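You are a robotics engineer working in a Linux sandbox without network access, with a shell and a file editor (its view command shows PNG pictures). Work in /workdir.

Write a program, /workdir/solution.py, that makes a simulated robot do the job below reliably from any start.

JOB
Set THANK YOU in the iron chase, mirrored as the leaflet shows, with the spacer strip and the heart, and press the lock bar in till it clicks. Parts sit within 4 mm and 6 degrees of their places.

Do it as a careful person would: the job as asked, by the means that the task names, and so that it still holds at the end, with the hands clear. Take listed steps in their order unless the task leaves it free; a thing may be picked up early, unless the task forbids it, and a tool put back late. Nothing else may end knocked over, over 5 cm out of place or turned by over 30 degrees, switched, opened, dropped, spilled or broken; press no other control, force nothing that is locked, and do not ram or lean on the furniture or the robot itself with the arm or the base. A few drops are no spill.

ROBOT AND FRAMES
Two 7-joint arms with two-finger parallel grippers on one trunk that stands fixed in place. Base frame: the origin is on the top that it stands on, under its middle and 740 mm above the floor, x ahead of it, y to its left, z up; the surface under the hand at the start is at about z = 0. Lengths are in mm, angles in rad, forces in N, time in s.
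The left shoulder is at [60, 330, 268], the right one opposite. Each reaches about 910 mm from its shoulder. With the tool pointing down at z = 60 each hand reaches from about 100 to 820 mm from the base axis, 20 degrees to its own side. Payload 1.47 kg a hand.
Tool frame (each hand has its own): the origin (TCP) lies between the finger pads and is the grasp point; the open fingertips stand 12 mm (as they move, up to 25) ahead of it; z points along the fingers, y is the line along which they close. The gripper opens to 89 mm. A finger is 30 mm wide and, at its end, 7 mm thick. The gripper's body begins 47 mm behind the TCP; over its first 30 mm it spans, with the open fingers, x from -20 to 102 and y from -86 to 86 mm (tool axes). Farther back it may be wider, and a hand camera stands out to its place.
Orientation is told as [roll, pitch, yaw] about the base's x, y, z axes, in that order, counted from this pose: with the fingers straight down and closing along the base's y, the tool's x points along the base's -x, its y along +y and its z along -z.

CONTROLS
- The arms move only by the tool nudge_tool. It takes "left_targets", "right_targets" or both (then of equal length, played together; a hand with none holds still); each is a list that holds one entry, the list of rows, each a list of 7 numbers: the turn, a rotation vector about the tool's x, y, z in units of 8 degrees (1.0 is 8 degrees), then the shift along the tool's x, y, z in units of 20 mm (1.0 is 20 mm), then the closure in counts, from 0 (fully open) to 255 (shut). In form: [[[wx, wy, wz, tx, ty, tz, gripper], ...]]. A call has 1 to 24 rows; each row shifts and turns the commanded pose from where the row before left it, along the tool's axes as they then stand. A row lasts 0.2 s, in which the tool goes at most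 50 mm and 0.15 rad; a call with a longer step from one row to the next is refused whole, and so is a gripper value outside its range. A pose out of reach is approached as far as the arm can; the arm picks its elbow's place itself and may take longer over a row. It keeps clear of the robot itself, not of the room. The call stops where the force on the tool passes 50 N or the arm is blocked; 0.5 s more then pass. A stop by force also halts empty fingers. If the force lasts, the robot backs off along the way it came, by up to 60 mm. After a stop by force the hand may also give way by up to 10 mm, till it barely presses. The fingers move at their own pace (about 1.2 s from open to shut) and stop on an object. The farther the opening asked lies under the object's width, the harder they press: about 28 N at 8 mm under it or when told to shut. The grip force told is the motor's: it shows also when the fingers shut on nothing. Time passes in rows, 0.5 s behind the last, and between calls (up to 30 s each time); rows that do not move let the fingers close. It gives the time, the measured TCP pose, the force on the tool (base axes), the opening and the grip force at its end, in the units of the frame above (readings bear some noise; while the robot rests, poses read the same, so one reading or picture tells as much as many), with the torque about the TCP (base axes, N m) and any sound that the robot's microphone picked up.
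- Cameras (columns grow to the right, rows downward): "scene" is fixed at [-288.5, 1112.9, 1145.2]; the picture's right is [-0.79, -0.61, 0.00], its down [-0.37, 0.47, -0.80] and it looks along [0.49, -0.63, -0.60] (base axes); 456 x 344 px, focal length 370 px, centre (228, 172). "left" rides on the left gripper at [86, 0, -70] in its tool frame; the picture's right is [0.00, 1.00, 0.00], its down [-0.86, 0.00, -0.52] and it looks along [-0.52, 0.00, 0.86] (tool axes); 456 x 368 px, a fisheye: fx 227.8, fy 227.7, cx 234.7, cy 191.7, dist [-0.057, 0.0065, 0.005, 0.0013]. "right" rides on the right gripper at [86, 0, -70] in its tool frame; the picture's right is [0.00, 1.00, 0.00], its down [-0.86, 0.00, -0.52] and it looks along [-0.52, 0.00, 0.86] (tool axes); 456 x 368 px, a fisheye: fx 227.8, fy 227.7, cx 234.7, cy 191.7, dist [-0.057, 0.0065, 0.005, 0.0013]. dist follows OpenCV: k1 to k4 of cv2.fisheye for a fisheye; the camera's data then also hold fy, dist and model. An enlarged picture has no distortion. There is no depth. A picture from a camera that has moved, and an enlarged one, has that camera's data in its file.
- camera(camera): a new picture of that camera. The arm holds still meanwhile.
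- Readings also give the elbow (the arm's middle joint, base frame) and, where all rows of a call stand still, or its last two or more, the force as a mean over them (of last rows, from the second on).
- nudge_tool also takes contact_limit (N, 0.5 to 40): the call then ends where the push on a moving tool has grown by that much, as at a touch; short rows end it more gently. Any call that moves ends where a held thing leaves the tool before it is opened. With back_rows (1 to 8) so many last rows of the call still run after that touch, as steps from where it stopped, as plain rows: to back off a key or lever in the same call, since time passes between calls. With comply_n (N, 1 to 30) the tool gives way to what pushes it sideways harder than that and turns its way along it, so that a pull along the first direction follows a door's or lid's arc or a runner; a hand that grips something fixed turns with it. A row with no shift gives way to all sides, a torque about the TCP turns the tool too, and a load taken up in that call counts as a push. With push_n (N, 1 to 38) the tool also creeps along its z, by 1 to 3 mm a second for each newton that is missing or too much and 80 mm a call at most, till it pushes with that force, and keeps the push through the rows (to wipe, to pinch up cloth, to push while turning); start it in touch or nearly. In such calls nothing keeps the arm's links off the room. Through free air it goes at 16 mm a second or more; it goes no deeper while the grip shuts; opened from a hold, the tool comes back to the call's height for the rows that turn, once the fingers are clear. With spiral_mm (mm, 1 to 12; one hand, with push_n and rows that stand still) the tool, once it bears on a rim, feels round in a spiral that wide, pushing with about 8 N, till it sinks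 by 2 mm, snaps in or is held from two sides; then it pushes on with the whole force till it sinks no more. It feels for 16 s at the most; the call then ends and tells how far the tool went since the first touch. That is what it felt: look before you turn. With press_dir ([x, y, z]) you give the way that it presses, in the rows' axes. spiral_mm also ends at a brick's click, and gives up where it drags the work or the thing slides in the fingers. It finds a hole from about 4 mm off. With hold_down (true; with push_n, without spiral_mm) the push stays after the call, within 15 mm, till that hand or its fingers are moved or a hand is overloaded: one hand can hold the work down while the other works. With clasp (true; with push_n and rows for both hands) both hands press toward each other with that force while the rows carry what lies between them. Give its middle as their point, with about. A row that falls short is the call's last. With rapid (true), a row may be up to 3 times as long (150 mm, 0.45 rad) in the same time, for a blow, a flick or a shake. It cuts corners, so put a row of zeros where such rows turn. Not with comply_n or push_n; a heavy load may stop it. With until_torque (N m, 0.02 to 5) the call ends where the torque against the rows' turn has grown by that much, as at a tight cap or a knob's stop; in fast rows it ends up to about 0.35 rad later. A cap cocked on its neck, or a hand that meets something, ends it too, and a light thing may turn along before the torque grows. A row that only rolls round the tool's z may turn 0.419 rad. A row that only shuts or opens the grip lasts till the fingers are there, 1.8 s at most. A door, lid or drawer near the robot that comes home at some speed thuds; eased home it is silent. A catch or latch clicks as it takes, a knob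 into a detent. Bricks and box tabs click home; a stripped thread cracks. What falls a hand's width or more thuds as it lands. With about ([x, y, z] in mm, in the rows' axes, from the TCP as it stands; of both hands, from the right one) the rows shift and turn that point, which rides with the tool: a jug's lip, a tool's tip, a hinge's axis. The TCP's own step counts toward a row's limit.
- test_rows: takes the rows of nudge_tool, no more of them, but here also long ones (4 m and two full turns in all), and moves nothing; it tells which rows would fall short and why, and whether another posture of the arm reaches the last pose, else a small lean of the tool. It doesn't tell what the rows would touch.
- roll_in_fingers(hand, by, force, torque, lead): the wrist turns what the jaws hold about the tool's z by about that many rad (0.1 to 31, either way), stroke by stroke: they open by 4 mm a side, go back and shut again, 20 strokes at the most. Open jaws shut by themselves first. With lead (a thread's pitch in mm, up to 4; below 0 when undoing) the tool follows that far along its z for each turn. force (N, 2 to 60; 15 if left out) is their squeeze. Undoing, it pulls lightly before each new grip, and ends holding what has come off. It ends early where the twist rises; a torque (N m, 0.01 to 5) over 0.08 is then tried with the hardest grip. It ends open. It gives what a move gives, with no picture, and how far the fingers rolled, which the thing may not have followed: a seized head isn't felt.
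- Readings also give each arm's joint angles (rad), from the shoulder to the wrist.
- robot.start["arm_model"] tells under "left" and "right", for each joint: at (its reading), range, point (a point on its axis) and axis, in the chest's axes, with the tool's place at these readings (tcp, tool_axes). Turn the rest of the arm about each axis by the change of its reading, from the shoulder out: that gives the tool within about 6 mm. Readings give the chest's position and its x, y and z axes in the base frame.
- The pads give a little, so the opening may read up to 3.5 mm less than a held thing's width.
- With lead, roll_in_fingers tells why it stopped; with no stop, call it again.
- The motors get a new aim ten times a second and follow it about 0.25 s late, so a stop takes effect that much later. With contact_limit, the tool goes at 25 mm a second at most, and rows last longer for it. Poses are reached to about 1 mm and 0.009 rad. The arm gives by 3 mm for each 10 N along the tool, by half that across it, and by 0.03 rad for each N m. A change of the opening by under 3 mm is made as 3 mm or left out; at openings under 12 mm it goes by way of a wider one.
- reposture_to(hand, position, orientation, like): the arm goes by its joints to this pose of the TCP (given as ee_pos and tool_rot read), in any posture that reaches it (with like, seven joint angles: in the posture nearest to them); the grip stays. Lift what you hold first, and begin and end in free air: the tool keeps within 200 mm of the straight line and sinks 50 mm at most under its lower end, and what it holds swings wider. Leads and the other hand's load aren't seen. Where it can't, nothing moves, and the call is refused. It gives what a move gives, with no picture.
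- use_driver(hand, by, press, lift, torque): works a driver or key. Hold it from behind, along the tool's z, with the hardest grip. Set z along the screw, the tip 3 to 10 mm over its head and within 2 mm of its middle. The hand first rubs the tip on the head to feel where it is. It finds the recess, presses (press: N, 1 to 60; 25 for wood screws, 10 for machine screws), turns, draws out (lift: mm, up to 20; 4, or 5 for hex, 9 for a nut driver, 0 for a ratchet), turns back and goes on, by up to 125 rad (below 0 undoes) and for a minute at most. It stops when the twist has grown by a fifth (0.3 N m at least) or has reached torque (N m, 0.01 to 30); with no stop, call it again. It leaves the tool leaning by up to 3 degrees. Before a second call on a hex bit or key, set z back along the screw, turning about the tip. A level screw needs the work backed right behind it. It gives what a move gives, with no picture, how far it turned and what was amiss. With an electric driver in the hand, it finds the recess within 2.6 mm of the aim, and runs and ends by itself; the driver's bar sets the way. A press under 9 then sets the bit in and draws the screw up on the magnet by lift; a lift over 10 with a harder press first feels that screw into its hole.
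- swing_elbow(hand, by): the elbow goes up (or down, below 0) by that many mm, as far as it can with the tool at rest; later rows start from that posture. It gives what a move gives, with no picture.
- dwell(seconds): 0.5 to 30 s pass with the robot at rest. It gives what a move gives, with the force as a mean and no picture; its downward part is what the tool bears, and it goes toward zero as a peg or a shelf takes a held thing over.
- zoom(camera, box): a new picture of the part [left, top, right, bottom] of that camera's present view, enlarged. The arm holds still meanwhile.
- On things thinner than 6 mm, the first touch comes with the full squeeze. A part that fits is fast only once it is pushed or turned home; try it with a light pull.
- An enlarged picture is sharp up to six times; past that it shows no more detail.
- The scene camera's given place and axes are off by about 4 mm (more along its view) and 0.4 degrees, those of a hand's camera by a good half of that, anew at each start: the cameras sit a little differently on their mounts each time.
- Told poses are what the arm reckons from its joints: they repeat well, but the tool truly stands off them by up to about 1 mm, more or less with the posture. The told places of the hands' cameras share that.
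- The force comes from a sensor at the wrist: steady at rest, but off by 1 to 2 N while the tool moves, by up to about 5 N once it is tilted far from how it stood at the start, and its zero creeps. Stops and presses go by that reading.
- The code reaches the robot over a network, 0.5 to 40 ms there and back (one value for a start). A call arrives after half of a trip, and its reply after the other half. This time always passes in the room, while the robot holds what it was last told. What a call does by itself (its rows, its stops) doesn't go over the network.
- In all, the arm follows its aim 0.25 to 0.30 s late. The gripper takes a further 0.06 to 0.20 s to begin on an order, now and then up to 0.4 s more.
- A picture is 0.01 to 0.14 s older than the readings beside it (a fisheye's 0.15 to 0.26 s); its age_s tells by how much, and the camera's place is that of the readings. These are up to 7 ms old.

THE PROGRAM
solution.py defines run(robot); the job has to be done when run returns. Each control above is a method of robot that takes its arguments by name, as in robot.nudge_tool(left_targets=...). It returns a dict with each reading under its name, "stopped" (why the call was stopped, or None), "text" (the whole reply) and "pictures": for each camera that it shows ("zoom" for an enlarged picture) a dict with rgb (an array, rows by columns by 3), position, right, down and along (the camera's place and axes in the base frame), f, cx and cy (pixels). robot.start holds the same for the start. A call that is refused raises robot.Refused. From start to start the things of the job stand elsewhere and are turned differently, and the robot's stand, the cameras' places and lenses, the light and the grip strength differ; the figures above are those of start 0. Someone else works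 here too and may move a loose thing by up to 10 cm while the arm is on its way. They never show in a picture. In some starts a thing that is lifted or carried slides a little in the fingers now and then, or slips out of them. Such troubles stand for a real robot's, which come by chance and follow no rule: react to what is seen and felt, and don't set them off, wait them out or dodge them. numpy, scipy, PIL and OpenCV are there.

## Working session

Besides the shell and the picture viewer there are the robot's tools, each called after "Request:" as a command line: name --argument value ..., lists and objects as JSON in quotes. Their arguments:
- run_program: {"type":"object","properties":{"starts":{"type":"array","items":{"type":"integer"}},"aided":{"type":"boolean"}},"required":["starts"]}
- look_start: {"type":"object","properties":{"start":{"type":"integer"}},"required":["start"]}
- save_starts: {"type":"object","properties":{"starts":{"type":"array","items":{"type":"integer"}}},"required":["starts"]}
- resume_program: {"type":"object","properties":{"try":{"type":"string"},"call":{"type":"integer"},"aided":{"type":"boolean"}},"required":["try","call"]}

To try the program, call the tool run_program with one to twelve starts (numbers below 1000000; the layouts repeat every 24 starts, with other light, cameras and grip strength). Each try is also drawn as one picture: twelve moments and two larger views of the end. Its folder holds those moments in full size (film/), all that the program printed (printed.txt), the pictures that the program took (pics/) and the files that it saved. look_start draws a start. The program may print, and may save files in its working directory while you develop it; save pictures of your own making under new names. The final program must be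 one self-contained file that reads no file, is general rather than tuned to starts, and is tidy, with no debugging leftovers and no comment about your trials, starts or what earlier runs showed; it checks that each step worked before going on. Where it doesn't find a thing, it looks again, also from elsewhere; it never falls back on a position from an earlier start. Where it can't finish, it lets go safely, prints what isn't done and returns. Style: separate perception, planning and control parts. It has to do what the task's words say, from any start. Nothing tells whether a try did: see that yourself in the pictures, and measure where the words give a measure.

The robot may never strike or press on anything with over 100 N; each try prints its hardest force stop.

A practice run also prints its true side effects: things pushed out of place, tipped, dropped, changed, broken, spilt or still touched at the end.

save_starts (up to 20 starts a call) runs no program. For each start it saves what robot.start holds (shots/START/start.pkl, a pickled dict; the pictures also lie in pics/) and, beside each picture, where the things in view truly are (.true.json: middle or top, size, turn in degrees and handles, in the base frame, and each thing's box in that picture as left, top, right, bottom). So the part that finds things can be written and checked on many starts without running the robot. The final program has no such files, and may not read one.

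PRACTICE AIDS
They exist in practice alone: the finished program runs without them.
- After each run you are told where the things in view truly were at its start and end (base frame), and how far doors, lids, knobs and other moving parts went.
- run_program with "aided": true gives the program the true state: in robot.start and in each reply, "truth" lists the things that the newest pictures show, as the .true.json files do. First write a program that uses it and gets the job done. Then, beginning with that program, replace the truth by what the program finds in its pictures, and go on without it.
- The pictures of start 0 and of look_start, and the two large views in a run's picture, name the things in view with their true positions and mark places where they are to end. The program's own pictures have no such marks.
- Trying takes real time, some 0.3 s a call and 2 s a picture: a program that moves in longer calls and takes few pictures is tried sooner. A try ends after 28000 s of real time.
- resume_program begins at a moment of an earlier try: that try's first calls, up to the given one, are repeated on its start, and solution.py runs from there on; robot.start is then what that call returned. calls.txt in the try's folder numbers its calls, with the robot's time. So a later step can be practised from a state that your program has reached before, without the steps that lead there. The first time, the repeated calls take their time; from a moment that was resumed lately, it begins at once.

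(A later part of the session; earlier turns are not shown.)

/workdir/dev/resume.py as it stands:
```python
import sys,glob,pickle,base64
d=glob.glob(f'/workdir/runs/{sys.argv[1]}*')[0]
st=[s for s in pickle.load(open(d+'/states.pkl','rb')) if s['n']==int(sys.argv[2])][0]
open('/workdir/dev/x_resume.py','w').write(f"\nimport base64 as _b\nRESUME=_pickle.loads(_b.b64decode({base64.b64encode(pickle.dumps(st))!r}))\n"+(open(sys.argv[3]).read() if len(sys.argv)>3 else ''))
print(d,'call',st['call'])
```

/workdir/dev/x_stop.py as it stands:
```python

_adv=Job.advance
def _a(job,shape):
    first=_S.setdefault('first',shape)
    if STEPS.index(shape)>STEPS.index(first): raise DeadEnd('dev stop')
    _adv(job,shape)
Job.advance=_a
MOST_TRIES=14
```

View /workdir/m1.png

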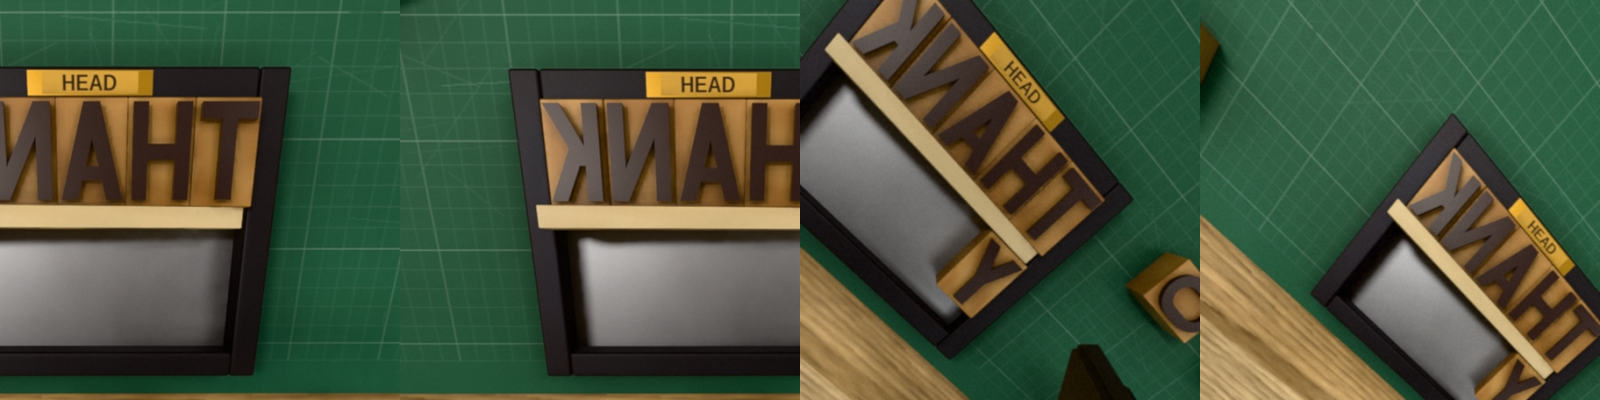

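```bash
cd /workdir && cmp solution.py dev/final_059.py && echo same && wc -l solution.py src/* && cat build.sh && ls dev | head -100
```

```text
same
  2665 solution.py
   273 src/a_geometry.py
   293 src/b1_fitting.py
   624 src/b2_search.py
   151 src/c_kinematics.py
   575 src/d_planning.py
   152 src/e_control.py
   597 src/f_job.py
  5330 total
#!/bin/bash
cd /workdir; cat src/*.py > solution.py; [ "$1" = final ] || cat dev/hook.py >> solution.py; [ -n "$2" ] && cat "$2" >> solution.py; python3 -c "import ast;ast.parse(open('solution.py').read())"; python3 -m pyflakes solution.py 2>/dev/null | head; wc -l solution.py
acc.pkl
ag.sh
any.py
blk.pkl
cal0.npy
cases40.pkl
e1.py
e2.py
e3.py
e4.py
e5.py
ed.py
ends
ends.py
final_050.py
final_053.py
final_059.py
fit0.py
geo1.py
geo2.py
geo3.py
geo4.py
hook.py
kin1.py
lg.sh
lib.py
log.py
mv.py
p1.py
p2.py
p3.py
p4.py
p5.py
p6.py
plan.py
resume.py
rs.sh
src_bak_035
src_bak_047
src_bak_053
st.py
sum.sh
t1.py
t10.py
t11.py
t12.py
t13.py
t14.py
t15.py
t16.py
t17.py
t18.py
t19.py
t2.py
t20.py
t21.py
t22.py
t23.py
t24.py
t25.py
t26.py
t27.py
t28.py
t29.py
t3.py
t30.py
t31.py
t32.py
t33.py
t34.py
t4.py
t40.py
t41.py
t5.py
t50.py
t51.py
t52.py
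t53.py
t54.py
t55.py
t56.py
t57.py
t6.py
t7.py
t8.py
t9.py
v.py
x_dbg.py
x_dbg2.py
x_drop.py
x_gutter.py
x_gutter2.py
x_j.py
x_lost.py
x_push.py
x_repost.py
x_resume.py
x_stop.py
x_swing.py
x_topple.py
```

```bash
cd /workdir && grep -n "def fit_strip" -A75 src/b2_search.py src/b1_fitting.py | cut -d- -f3- | head -150
```

```text
src/b2_search.py:290:def fit_strip(views, shape, guess, supports, props, boxes):
    """The best fit for the spacer or the lock bar, lying on any of its long sides near the guess.

    `supports` gives the planes on which a part may rest at a pose; if it fits on none of them,
    it may lie or lean on one of the boxes `props`.
    """
    def rests(frame, shifts, stances):
        sides = (Z, Y, -Z, -Y)[:4 if shape.face else 2]
        for plane, up, shift, (pitch, lift) in product(supports(shape, frame), sides, shifts,
                                                       stances):
            across = np.cross(up, X)
            yield (settled(shape, frame, up, plane @ pose(lift * Z), views[0].eye)
                   @ pose(shift * across, rotation(pitch * across)))

    def merit(fit):
        intrudes = gaps([fit.frame], shape.boxes, [TABLE, *boxes])[0] < -4
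        return fit.evidence + 20 * looks_like(shape, views, fit.frame) - 40 * intrudes

    def best(frames, reach):
        ups = [(frame, abs(upper_axis(frame))) for frame in frames]
        fits = [fit_shape(views, shape, frame, reach, boxes=boxes,
                          slack=np.r_[10 - 9.7 * up, 0.005 + 0.1 * up + 0.005 * (1 - X)])
                for frame, up in ups]
        return max(fits, key=merit)

    def search(stances, fine_shifts, fine_stances):
        fit = best(rests(guess, (0, -7, 7), stances), 4.0)
        fit = best([fit.frame @ pose(x * X) for x in range(-48, 49, 6)], 4.0)
        return best(rests(fit.frame, fine_shifts, fine_stances), 2.5)

    def near_prop(frame, gap):
        return bool(props) and gaps([frame], shape.boxes, props)[0] < gap

    level = search([(0, 0)], (0, -2.5, 2.5), [(0, 0)])
    trust = level.score - 0.3 * near_prop(level.frame, -4)
    if trust > 0.7 or not near_prop(guess, 15):
        return level
    slopes = [(pitch, shape.half[0] * abs(pitch)) for pitch in np.arange(-0.35, 0.4, 0.1)]
    propped = search([(0.2, 14), (-0.2, 14), (0, 21)], [0], slopes + [(0, 15), (0, 19), (0, 23)])
    propped = max((fit_shape(views, shape, frame, boxes=boxes, slack=(6, 6, 6, 0.1, 0.1, 0.1))
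                   for frame in (propped.frame, level.frame, guess)), key=merit)
    return propped if propped.score > trust + 0.15 and near_prop(propped.frame, 3) else level


def find_strips(top, supports, props):
    """Fits for whatever might be the spacer or the lock bar: a list of (shape, fit).

    The bluer of two like strips is rather the lock bar.
    """
    found = []
    for value, at, angle in scan_bright_rectangles(top, top.tones[..., 2], 139, (8, 12, 16, 20), 4):
        for shape, sign, usual in ((SPACER, 1, 0.75), (LOCK_BAR, -1, 0.95)):
            flat = pose(top.place(at) - shape.half[1] * Z,
                        rotation(angle * Z) @ rotation(np.pi / 2 * X))
            if value > 0.6 or (value > 0.3 and looks_like(shape, top.views, flat)):
                fit = fit_strip(top.views, shape, flat, supports, props, top.boxes)
                if fit.count > 40 and all(test(shape, top.views, fit.frame)
                                          for test in (looks_like, ends_show)):
                    miss = sign * (blueness(shape, top.views, fit.frame) - usual)
                    fit.score -= 0.5 * np.clip(miss, 0, 0.25)
                    found.append((shape, fit))
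    return found


PATCH = 2.0 * np.stack(np.meshgrid(np.arange(-24, 25), np.arange(24, -25, -1), [0]), -1)[:, :, 0]
SQUARE = np.stack(np.meshgrid(np.arange(-56.0, 57), np.arange(-56.0, 57), [0]), -1)[:, :, 0]
DIRECTIONS = 12


def best_view(views, spot):
    return max(views, key=lambda view: view.shows(view.project(spot + PATCH[::3, ::3])).sum())


@cache
def face_patterns(only):
    """One or every block's face at every turn, on a 2 mm grid: its key, pattern and area."""
```

```bash
cd /workdir && cat src/f_job.py
```

```text
# =============================================================================
# The job
# =============================================================================

MOST_TRIES = 36             # for one part


class Job:
    def __init__(self, robot):
        self.hands = {side: Hand(robot, side) for side in ("left", "right")}
        self.cameras = {side: Camera(robot, hand) for side, hand in self.hands.items()}
        self.world = World([hand.arm.base for hand in self.hands.values()])
        self.planner = Planner(self.world, [arm for hand in self.hands.values()
                                            for arm in hand.arms.values()])
        self.active = self.hands["left"]
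        self.drawn = set()          # blocks that have been drawn home and not lifted since
        self.chase_unclear = False
        self.locked = False

    # ------------------------------------------------------------- getting about

    def other(self, hand):
        return self.hands["right" if hand.side == "left" else "left"]

    def check_load(self, hand):
        """Notes where a part fell, if it has left the fingers."""
        if hand.part and not hand.holds():
            shape, frame = hand.part, hand.part_pose()
            hand.part = hand.grasp = None
            self.world.lose(shape, frame[:3, 3])
            raise Trouble(f"the {shape.name} slipped out")

    def way(self, hand, before, stops, boxes, carried):
        """A route to the first stop that the arm can take after the poses `before`, and from
        which it can go on to the other stops."""
        for route in self.planner.routes(hand.arm, [hand.aim, *before][-1], hand.joints[6],
                                         stops[0], boxes, carried):
            if hand.can_follow(before, route, stops[1:]):
                return route
        self.planner.failures[hand.arm].append(stops[-1])
        raise Trouble("the arm does not get there")

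    def travel(self, hand, *stops):
        """Brings the tool to the first of the stops."""
        arrived = hand.follow(self.way(hand, [], stops, hand.boxes(), hand.part))
        if arrived:
            hand.raise_elbow()
        self.check_load(hand)
        if not arrived:
            self.planner.failures[hand.arm].append(stops[-1])
            raise Trouble("the arm was held up")

    def unwind(self, hand):
        """Goes by the joints to a plain posture: where the arm is, or else nearer to its side."""
        hand.shift(max(250 - hand.pose[2, 3], 0) * Z)
        arm, yaw = hand.arm, tool_yaw(hand.pose)
        for azimuth in np.linspace(arm.polar(hand.pose[:3, 3])[1], arm.outward, 4):
            if hand.pose[2, 3] < 170 or hand.reposture(arm.plain(azimuth, yaw)):
                return

    def go_aside(self, hand, radius, height):
        """Swings the hand out to its own side, if it can without spinning the tool."""
        for loosen in (lambda: None, lambda: hand.shift(40 * (X + Z)), lambda: self.unwind(hand)):
            loosen()
            yaw = tool_yaw(hand.aim) - hand.arm.polar(hand.aim[:3, 3])[1]
            for spin in (0, 1.5, -1.5, np.pi):
                with suppress(Trouble):
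                    return self.travel(hand, hand.arm.aside(radius, height, yaw + spin))
        raise Trouble("the arm does not get out of the way")

    def change_tuck(self, hand, tuck):
        if hand.arm.tuck != tuck:
            self.go_aside(hand, 300, 180)
            if not all(map(hand.reposture, hand.arms[tuck].turnover(hand.joints))):
                raise Trouble("the wrist does not turn over")

    def park(self, hand):
        self.change_tuck(hand, 0)
        if distance(hand.pose, hand.arm.aside(480, 340, 0))[0] > 30:
            self.go_aside(hand, 480, 340)

    def use(self, arm):
        """Makes room for the arm and gives it the posture that is needed; gives its hand."""
        hand = self.active = self.hands[arm.side]
        try:
            self.park(self.other(hand))
        except Trouble:
            self.park(hand)
            self.park(self.other(hand))
        self.change_tuck(hand, arm.tuck)
        if hand.wound and not hand.part:
            self.unwind(hand)
        return hand

    def go_to_look(self, target, eyes):
        """Brings a camera to one of the eyes; gives that camera, or None."""
        for arm, tool in self.planner.viewpoints(target, eyes, self.active.arm)[:10]:
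            with suppress(Trouble):
                self.use(arm).set_opening(FULLY_OPEN)
                self.travel(self.active, tool)
                return self.cameras[arm.side]

    # ------------------------------------------------------------- finding things

    def sightings(self, camera, top, thorough):
        world = self.world
        top = top.without(world.leaflet_boxes())
        return camera.find_parts(top, world.robot_boxes(top.eye), world.supports,
                                 world.things(*STRIPS), thorough)

    def survey(self, thorough):
        """Looks the whole table over from above, each hand on its own side."""
        world, tops, sightings = self.world, [], []
        for side, span in product(self.hands, (165, 495)):
            y = np.sign(self.hands[side].arm.base[1]) * span
            with suppress(Trouble):
                hand, camera = self.use(self.hands[side].arms[0]), self.cameras[side]
                hand.set_opening(FULLY_OPEN)
                lookout = tool_pose((400, y, 470), np.pi, 0.12) @ pose(-CAMERA_IN_TOOL[:3, 3])
                self.travel(hand, lookout)
                camera.calibrate()
                tops.append(camera.top_view((10, y - 270), (620, y + 270)))
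                if not world.seated:
                    world.mat = find_mat(tops) or world.mat
                    world.leaflet = world.mat and find_leaflet(tops, world.mat) or world.leaflet
                if world.mat:
                    sightings += self.sightings(camera, tops[-1], thorough)
        world.take_in(sightings)

    def look_around(self, point, wanted):
        """Looks at the table around a point; a wanted block may lie anyhow there."""
        world = self.world
        camera = self.go_to_look(point * (1, 1, 0), [
            (point[0] + dx, point[1] + dy, 310)
            for dx, dy in ((0, 0), (70, 0), (140, 0), (-70, 0), (70, 90), (70, -90))])
        if camera:
            top = camera.top_view(point[:2] - 170, point[:2] + 170)
            world.take_in(self.sightings(camera, top, True))
            if wanted.relief and not world.knows(wanted):
                known = world.loose_boxes() + world.leaflet_boxes() + world.robot_boxes(top.eye)
                if world.knows(CHASE):
                    known += placed(world.chase, chase_boxes()[1:] + world.contents())
                world.take_in(camera.find_tumbled(top, wanted, known))

    def search(self, shape):
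        """Looks for a part where it was lost, then over the whole table, then bit by bit."""
        world = self.world
        if shape in world.lost:
            self.look_around(world.lost[shape], shape)
        if not world.knows(shape):
            self.survey(thorough=True)
        points = np.array(list(product((220.0, 450.0), range(-560, 561, 280), [0])))
        order = np.argsort(np.linalg.norm(points - world.lost.get(shape, MEETINGS.mean(0)), axis=1))
        for point in points[order] if world.mat else []:
            if not world.knows(shape):
                self.look_around(point, shape)
        if not world.knows(shape):
            raise DeadEnd(f"the {shape.name} is nowhere to be seen")

    def find(self, shape):
        """Makes sure that the world has a pose for the part that is good enough to plan with."""
        world = self.world
        if not world.knows(shape):
            self.search(shape)
        if shape in world.glimpsed:
            world.glimpsed.remove(shape)
            if shape is CHASE:
                self.look_at_chase()
            elif world.misfit(shape) < 2:
                self.check_seats([shape])
            elif shape.face and upper_axis(world.loose[shape])[2] == 0:
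                self.find_face(shape)

    def inspect(self, camera, shape, guess):
        """Measures a loose part from where the hand stands."""
        frame = camera.measure(shape, guess, self.world.supports, self.world.things(shape))
        if frame is None or self.world.bare_floor(shape, frame):
            self.world.refute(shape, guess[:3, 3])
            raise Trouble(f"the {shape.name} is not where it was")
        self.world.loose[shape] = frame

    def look_from(self, target, offsets):
        """Brings a camera to one of the offsets from the target; gives that camera."""
        camera = self.go_to_look(target, [target + offset for offset in offsets])
        if camera is None:
            raise Trouble("no camera gets near enough")
        return camera

    def look_down_at(self, target):
        return self.look_from(target, [(dx, dy, 200) for dx, dy in (
            (0, 0), (50, 0), (-50, 0), (0, 50), (0, -50), (100, 0), (-100, 0))])

    def find_face(self, shape):
        """Looks at one of the two sides that may be the face of a part that lies on a side."""
        frame = self.world.loose[shape]
        face = frame[:3, 2]
        offsets = [175 * Z + 125 * sign * face + shift * np.cross(face, Z)
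                   for sign in (1, -1) for shift in (0, 50, -50)]
        self.inspect(self.look_from(frame[:3, 3], offsets), shape, frame)

    def measure_chase(self, hand, from_above):
        world, camera = self.world, self.cameras[hand.side]
        boxes = grown(placed(hand.pose, hand.load_boxes()) + world.loose_boxes(), 1.5)
        return camera.measure_chase(world.chase, world.contents(), boxes, from_above)

    def look_at_chase(self):
        """Measures the chase from above; gives the camera, which stays there."""
        world = self.world
        camera = self.look_down_at(world.chase[:3, 3])
        frame = self.measure_chase(camera.hand, from_above=True)
        if frame is None:
            world.refute(CHASE, world.chase[:3, 3])
            raise Trouble("the chase is not where it was")
        world.chase = frame
        return camera

    def confirm_chase(self, hand):
        """Measures the chase from just over it.

        Little of it may show there, so if that fails again after a new look from above, the hand
        goes on by feel.
        """
        frame = self.measure_chase(hand, from_above=False)
        failed_before, self.chase_unclear = self.chase_unclear, frame is None
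        if frame is not None:
            self.world.chase = frame
        elif not failed_before:
            self.world.glimpsed.add(CHASE)
            raise Trouble("the chase may have moved")

    def check_grasp(self, hand):
        """Measures how the part sits in the fingers."""
        self.check_load(hand)
        grasp = self.cameras[hand.side].measure_held(hand.part, hand.grasp)
        if grasp is None:
            raise Trouble(f"the {hand.part.name} does not sit in the fingers as it should")
        hand.grasp = grasp

    # ------------------------------------------------------------- handling parts

    def approach(self, shape):
        """Brings a hand over the part and measures it from there; gives the transfer to make,
        or None if there is no way to take the part."""
        world = self.world
        for _ in range(4):
            options = self.planner.transfers(shape, world.loose[shape])
            if not options:
                return None
            plan = options[0]
            hand, tool = self.use(plan.arm), plan.frame @ plan.grasp
            hand.set_opening(max(plan.opening, 50))
            self.travel(hand, standoff(plan.frame, plan.grasp), tool)
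            self.planner.failures[plan.arm].append(tool)
            self.inspect(self.cameras[hand.side], shape, plan.frame)
            self.planner.failures[plan.arm].pop()
            frame = world.loose[shape]
            shift, angle = distance(frame, plan.frame)
            still = self.planner.pickups(plan.arm, shape, frame, [(plan.grasp, 0.0)])
            if still and shift < 12 and angle < 0.2:
                plan, tool = replace(still[0], goal=plan.goal), frame @ plan.grasp
                self.way(hand, [tool, pose(45 * Z) @ tool], self.planner.stops(shape, plan),
                         hand.boxes() + placed(inverse(plan.grasp), shape.boxes), shape)
                return plan
        raise Trouble(f"the {shape.name} does not stay in place")

    def pick(self, hand, shape, plan):
        tool, up = plan.frame @ plan.grasp, plan.frame[:3, :3] @ upper_axis(plan.frame)
        hand.set_opening(plan.opening)
        if not (hand.follow([pose(40 * up) @ tool, pose(24 * up) @ tool], 15)
                and hand.feel([tool], 5.0, 4.0) and hand.grip(shape, plan.grasp)):
            hand.part = hand.grasp = None
            hand.set_opening(plan.opening)
            hand.shift(STANDOFF * up)
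            self.world.refute(shape, plan.frame[:3, 3])
            self.planner.failures[plan.arm].append(tool)
            raise Trouble(f"the fingers missed the {shape.name}")
        del self.world.loose[shape]
        self.drawn.discard(shape)
        hand.follow([pose(10 * up) @ hand.aim, pose(10 * up + 35 * Z) @ hand.aim], 12)
        self.check_load(hand)

    def drag(self, shape, slide):
        """Moves a part over the ground with the shut fingertips."""
        hand, tool = self.bring_fingertips(slide.pokes, f"no fingertips reach the {shape.name}")
        hand.feel([pose(10 * Z) @ tool], 4.0, 5.0)
        if not hand.feel([pose(-6 * Z) @ tool], 3.0, 1.5):
            hand.shift(3 * Z * (not slide.on_top))
            hand.follow([move @ hand.aim for move in slide.moves], 3.0,
                        **({"push_n": 4.0} if slide.on_top else {"contact_limit": 8.0}))
        hand.shift(STANDOFF * Z, 12)
        self.world.lose(shape, (slide.moves[-1] @ self.world.loose[shape])[:3, 3])

    def draw_out(self, shape):
        """Slides a part out of a tight spot; where that cannot be done, it is looked for anew."""
        point = self.world.loose[shape][:3, 3]
        slide = self.planner.way_out(shape, self.active.arm)
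        if slide is None:
            self.world.refute(shape, point)
            raise Trouble(f"there is no way to take the {shape.name}")
        self.drag(shape, slide)

    def put_down(self, hand, goal):
        """Sets the held part down on the mat, by feel."""
        shape = hand.part
        self.travel(hand, pose(45 * Z) @ goal @ hand.grasp, goal @ hand.grasp)
        with suppress(Trouble):
            self.check_grasp(hand)
        self.check_load(hand)
        free = hand.feel([pose(8 * Z) @ goal @ hand.grasp], 5.0, 5.0)
        self.check_load(hand)
        if not free and hand.part_pose()[2, 3] > goal[2, 3] + 11:
            hand.shift(35 * Z)
            self.world.blocked.append(goal)
            raise Trouble(f"something lies where the {shape.name} was to go")
        hand.feel([pose(-1.5 * Z) @ goal @ hand.grasp], 4.0, 1.5)
        self.check_load(hand)
        self.world.loose[shape] = hand.release(14)
        hand.shift(STANDOFF * Z)

    def stage(self, hand):
        """Sets the held part down where it can be taken up again."""
        goal = self.planner.resting_place(hand.arm, hand.part, hand.grasp)
        if goal is None:
            raise Trouble(f"no place for the {hand.part.name}")
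        self.put_down(hand, goal)

    def pass_over(self, giver):
        """The other hand takes the strip by the side that is to be up, and sets it down."""
        shape, taker = giver.part, self.other(giver)
        offer, grasp = self.planner.meeting(shape, giver.side, giver.grasp)
        self.travel(giver, offer)
        self.check_grasp(giver)
        frame = giver.part_pose()
        taker.set_opening(grip_width(shape, grasp) + 30)
        self.travel(taker, frame @ grasp @ pose(-150 * Z), frame @ grasp)
        taker.follow([frame @ grasp @ pose(-STANDOFF * Z)], 25)
        frame = self.cameras[taker.side].measure_offered(
            shape, frame, placed(giver.pose, grown(finger_boxes(giver.opening), 4.0)))
        taken = (frame is not None and taker.follow([frame @ grasp @ pose(-30 * Z)], 15)
                 and taker.feel([frame @ grasp], 5.0, 4.0) and taker.grip(shape, grasp))
        leaver = giver if taken else taker
        leaver.part = leaver.grasp = None
        leaver.set_opening(55)
        leaver.follow([leaver.aim @ pose(-150 * Z)], 25)
        self.use(self.other(leaver).arm)
        if not taken:
            raise Trouble(f"the other hand missed the {shape.name}")
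        self.stage(taker)

    def over_slot(self, hand, offset, dip=0.0):
        """The tool's pose with its part at an offset from the slot, its right end dipped."""
        return self.world.chase @ pose(offset) @ slot_of(hand.part) @ turn(dip * Y) @ hand.grasp

    def offset(self, hand):
        """Where the held part is, counted from its slot."""
        return (inverse(self.world.chase @ slot_of(hand.part)) @ hand.part_pose())[:3, 3]

    def sink(self, hand, spot, height, dip=0.0):
        """Lowers the held part by feel; tells whether it got about as far down as asked."""
        limit = 8.0 if hand.part is LOCK_BAR else 4.0
        if not hand.feel([self.over_slot(hand, (*spot[:2], height), dip)], limit, 2.0):
            self.check_load(hand)
            if self.offset(hand)[2] > max(height + 3, 7):
                return False
            hand.shift(1.0 * Z)
        return True

    def slide(self, hand, axis, back):
        """Slides the held part along an axis of the chase till it touches, then a little back."""
        direction = self.world.chase[:3, axis]
        hand.feel([pose((4.5 - self.offset(hand)[axis]) * direction) @ hand.aim], 4.0, 0.7)
        self.check_load(hand)
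        hand.shift(-back * direction)

    def lower(self, hand, height):
        """Brings the held part down beside its neighbours, and up to them.

        A part with little room first rides just over the rim till it touches the far side of
        its gap; the spacer, which has rim at both ends, dips its right end for that.
        """
        shape, spot = hand.part, self.planner.entry(hand.part)
        dip = SPACER_DIP * (shape is SPACER)
        hand.follow([self.over_slot(hand, spot + 29 * Z, dip)], 10)
        if any(shape is line[-1] for line in LINES):
            axis = int(shape is LOCK_BAR)
            if not self.sink(hand, spot, RIM_HEIGHT + (0 if dip else 2), dip):
                return False
            self.slide(hand, axis, PLAY[axis] / 2)
            spot = self.offset(hand)
        if not self.sink(hand, spot, height):
            return False
        if shape.relief:
            self.slide(hand, 1, 0.5)
            self.slide(hand, 0, 0.3)
        return True

    def seat(self, hand):
        """Puts the held part in its slot, measuring both from just above it."""
        shape, entry = hand.part, self.planner.entry(hand.part)
        self.travel(hand, *(self.over_slot(hand, entry + height * Z) for height in (HOVER, 8)))
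        for _ in range(3):
            self.check_grasp(hand)
            self.confirm_chase(hand)
            height, = self.planner.release_heights(shape, [hand.grasp])
            if height == np.inf:
                raise Trouble(f"the {shape.name} has slid too far in the fingers")
            if np.linalg.norm(self.offset(hand) - entry - HOVER * Z) < 8:
                if self.lower(hand, height + 0.3):
                    self.world.loose[shape] = pose(-self.offset(hand)[2] * Z) @ hand.release(4.5)
                    self.world.glimpsed.add(shape)
                    hand.shift(35 * self.world.chase[:3, 2], 10)
                    return
                hand.shift((HOVER - self.offset(hand)[2]) * self.world.chase[:3, 2], 10)
            hand.follow([self.over_slot(hand, entry + HOVER * Z)], 15)
        self.world.glimpsed |= {CHASE, *self.world.seated}
        self.drawn.clear()
        self.planner.failures[hand.arm].append(self.over_slot(hand, entry + 8 * Z))
        raise Trouble(f"the {shape.name} does not go in")

    def bring_fingertips(self, pokes, complaint):
        """Brings shut fingertips over the first poke that they get to: (hand, tool pose)."""
        for arm, tool in pokes[:10]:
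            with suppress(Trouble):
                hand = self.use(arm)
                hand.set_opening(0)
                self.travel(hand, pose(45 * Z) @ tool, tool)
                return hand, tool
        raise Trouble(complaint)

    def touch_down(self, y, height, yaws):
        """Sets shut fingertips on what lies at about that height on the bed's middle line."""
        world = self.world
        spot = world.chase @ pose((0, y, BED_Z + height))
        hand, tool = self.bring_fingertips(self.planner.pokes(spot, yaws, self.active.arm),
                                           "the fingertips do not reach into the chase")
        tool = inverse(world.chase) @ tool
        self.confirm_chase(hand)
        hand.feel([world.chase @ pose(14 * Z) @ tool], 4.0, 5.0)
        hand.feel([world.chase @ pose(-6 * Z) @ tool], 3.0, 1.5)
        return hand

    def push_spacer(self, gap):
        """Pushes the spacer, and with it the first line, up to the head.

        The fingers' flat narrow sides do it just over the floor, where they cannot tip it.
        """
        world, touching = self.world, slot_of(SPACER)[1, 3] - SPACER.half[1] - FINGER_HALF_WIDTH
        y = max(touching - gap - 5, (touching - gap + FINGER_HALF_WIDTH - BED[1]) / 2)
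        hand = self.touch_down(y, 0.0, (np.pi / 2, -np.pi / 2))
        _, ahead, up = world.chase[:3, :3].T
        near = pose((touching - y - 4) * ahead) @ hand.aim
        for lift in (2.0, 3.5, 5.0):
            hand.shift((lift - (hand.aim - near)[:3, 3] @ up) * up)
            if hand.feel([pose(lift * up) @ near], 4.0, 2.0):
                hand.feel([pose(9 * ahead) @ hand.aim], 4.0, 0.7)
                break
        hand.shift(-4 * ahead)
        hand.shift(STANDOFF * up, 12)
        world.loose[SPACER] = world.chase @ slot_of(SPACER)
        world.glimpsed.add(SPACER)

    def press_bar(self):
        """Presses the lock bar down, and notes if it clicks."""
        world = self.world
        clicks = sum(hand.clicks for hand in self.hands.values())
        y = slot_of(LOCK_BAR)[1, 3] + world.seated[LOCK_BAR][1]
        hand = self.touch_down(y, LOCK_BAR.size[2], (0, np.pi))
        up = world.chase[:3, 2]
        self.locked = (sum(hand.clicks for hand in self.hands.values()) > clicks
                       or hand.press(-up, PRESS_LIMIT))
        hand.shift(STANDOFF * up, 10)
        if not self.locked:
            self.check_seats([LOCK_BAR])
            raise Trouble("the lock bar does not click")

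    def to_draw(self, shape):
        return not self.locked and shape not in self.drawn and self.world.askew(shape)

    def draw_home(self, shape):
        """Slides an askew block up to its neighbour and to the head."""
        self.drawn.add(shape)
        self.world.glimpsed.add(shape)
        if slide := self.planner.way_in(shape, self.active.arm):
            self.drag(shape, slide)
            self.check_seats([shape])

    def check_seats(self, shapes):
        """Looks from above where parts have come to lie; each counts as set if that is its slot."""
        world, camera = self.world, self.look_at_chase()
        for shape in shapes:
            world.seated.pop(shape, None)
            self.inspect(camera, shape,
                         world.chase @ pose(0.4 * self.planner.entry(shape)) @ slot_of(shape))
            if world.misfit(shape) > 1 or self.to_draw(shape):
                world.glimpsed.discard(shape)
                raise Trouble(f"the {shape.name} does not lie right in its slot")
            world.count_as_set(shape)

    # ------------------------------------------------------------- the whole

    def transfer(self, shape):
        """Takes the part and brings it nearer to its slot; tells whether it is in the chase now."""
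        plan = self.approach(shape)
        if plan is None:
            guess = self.world.loose[shape]
            self.inspect(self.look_down_at(guess[:3, 3]), shape, guess)
            plan = self.approach(shape)
        if plan is None:
            self.draw_out(shape)
            return False
        hand = self.active
        self.pick(hand, shape, plan)
        if plan.goal is not None:
            self.put_down(hand, plan.goal)
        elif shape in STRIPS and upper_axis(plan.frame)[2] < 1:
            self.pass_over(hand)
        else:
            self.seat(hand)
            return True
        return False

    def advance(self, shape):
        """Does the next thing that a part needs to come to its slot."""
        world = self.world
        self.find(shape)
        if shape in world.seated:
            return
        if self.locked:
            raise DeadEnd(f"the {shape.name} is out of place in the locked chase")
        if self.to_draw(shape):
            self.draw_home(shape)
        elif (shape is SPACER and world.spacer_gap() is not None) or self.transfer(shape):
            if shape is SPACER and world.spacer_gap() is not None:
                self.push_spacer(world.spacer_gap())
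            self.check_seats(STEPS[-2::-1] if shape is STEPS[-2] else [shape])

    def empty_hands(self):
        """Sets down whatever the hands hold: at a good place, or else where they are."""
        for hand in self.hands.values():
            for _ in range(8):
                with suppress(Trouble):
                    if hand.part:
                        self.stage(hand)
            if hand.part:
                hand.feel([pose(-hand.pose[2, 3] * Z) @ hand.aim], 4.0, 4.0)
                if hand.part.corners(hand.part_pose())[:, 2].min() > 40:
                    raise DeadEnd(f"there is no safe place to let go of the {hand.part.name}")
                self.world.lose(hand.part, hand.release(14)[:3, 3])
                hand.shift(STANDOFF * Z)

    def withdraw(self):
        """Leaves both hands empty and clear of the work."""
        with suppress(DeadEnd):
            self.empty_hands()
            for hand in (self.active, self.other(self.active)):
                with suppress(Trouble):
                    self.park(hand)

    def to_do(self):
        return [shape for shape in STEPS if shape not in self.world.seated]

    def run(self):
        self.survey(thorough=False)
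        if not all(map(self.world.knows, (*BLOCKS.values(), *STRIPS, CHASE))):
            self.survey(thorough=True)
        tries = Counter()
        while self.to_do() or not self.locked:
            shape = (self.to_do() or STEPS[-1:])[0]
            tries[shape] += 1
            if tries[shape] > MOST_TRIES:
                raise DeadEnd(f"the {shape.name} does not come to its place")
            try:
                self.find(CHASE)
                if doubtful := [one for one in self.world.seated if one in self.world.glimpsed]:
                    self.check_seats(doubtful)
                elif self.to_do():
                    self.advance(shape)
                else:
                    self.press_bar()
                    self.check_seats(STEPS)
            except Trouble as trouble:
                print(f"Again: {trouble}.")
                self.empty_hands()


def run(robot):
    job = Job(robot)
    try:
        job.run()
        print("THANK YOU is set and locked.")
    except (DeadEnd, robot.Refused) as reason:
        left = [shape.name for shape in job.to_do()] + ["the click"] * (not job.locked)
        print(f"Not done: {', '.join(left)}; {reason}.")
    finally:
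        job.withdraw()
```

```bash
cd /workdir && ls runs | tail -15; ls runs/060 | head -30; ls -d */ | head -30; cat dev/t57.py | head -60; cat dev/rs.sh
```

```text
059_start233
059_start234
059_start235
060_start236
060_start237
060_start238
060_start239
060_start240
060_start241
060_start242
060_start243
060_start244
060_start245
060_start246
060_start247
dev/
pics/
runs/
shots/
src/
start0/
import sys; sys.path.insert(0,'/workdir/dev')
from lib import *
d='runs/060_start240/'
p=sorted(glob.glob(d+'pics/*zoom.png'),key=lambda x:int(x.split('/')[-1].split('_')[0]))
calls=[l.split() for l in open(d+'calls.txt')]
z=[i for i,c in enumerate(calls) if c[3]=='zoom']; p=p[-len(z):]
groups=[];cur=[]
for k,i in enumerate(z):
    if cur and i!=z[k-1]+1: groups.append(cur);cur=[]
    cur.append(k)
def view(f):
    j=json.load(open(f[:-4]+'.json')); j['rgb']=cv2.imread(f)[...,::-1]; return View(j)
w=World([0,0]); w.mat=(pose((360,150,4)),np.array([150,460,4.]))
out=[]
for g in groups:
    n=int(calls[z[g[0]]][0])
    if 200<n<1030 and len(g)>=4:
        vs=[view(p[k]) for k in g[:2]]
        w.seated={s:0 for s in STEPS[:5]}
        c=fit_whole_chase(vs,pose((295,150,17.5),rotation(-np.pi/2*Z)),grown(w.contents(),1.5),[])
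        if c.score<0.7: continue
        w.chase=c.frame; th=w.things(SPACER)
        f=fit_strip(vs,SPACER,w.chase@slot_of(SPACER),w.supports,th,th); w.loose={SPACER:f.frame}; r=w.from_slot(SPACER)
        print(n,len(g),f'{c.score:.2f} {f.score:.2f}',r[:3,3].round(1),np.degrees(rotation_vector(r[:3,:3])).round(1),f'{w.misfit(SPACER):.2f}'); w.loose={}
        if len(out)<6: out.append(p[g[1]])
mont(out,cols=6,size=260)
#!/bin/bash
cd /workdir; python3 dev/resume.py $1 $2 ${3:-dev/x_stop.py} && ./build.sh dev dev/x_resume.pyls: cannot access 'runs/060': No such file or directory
```

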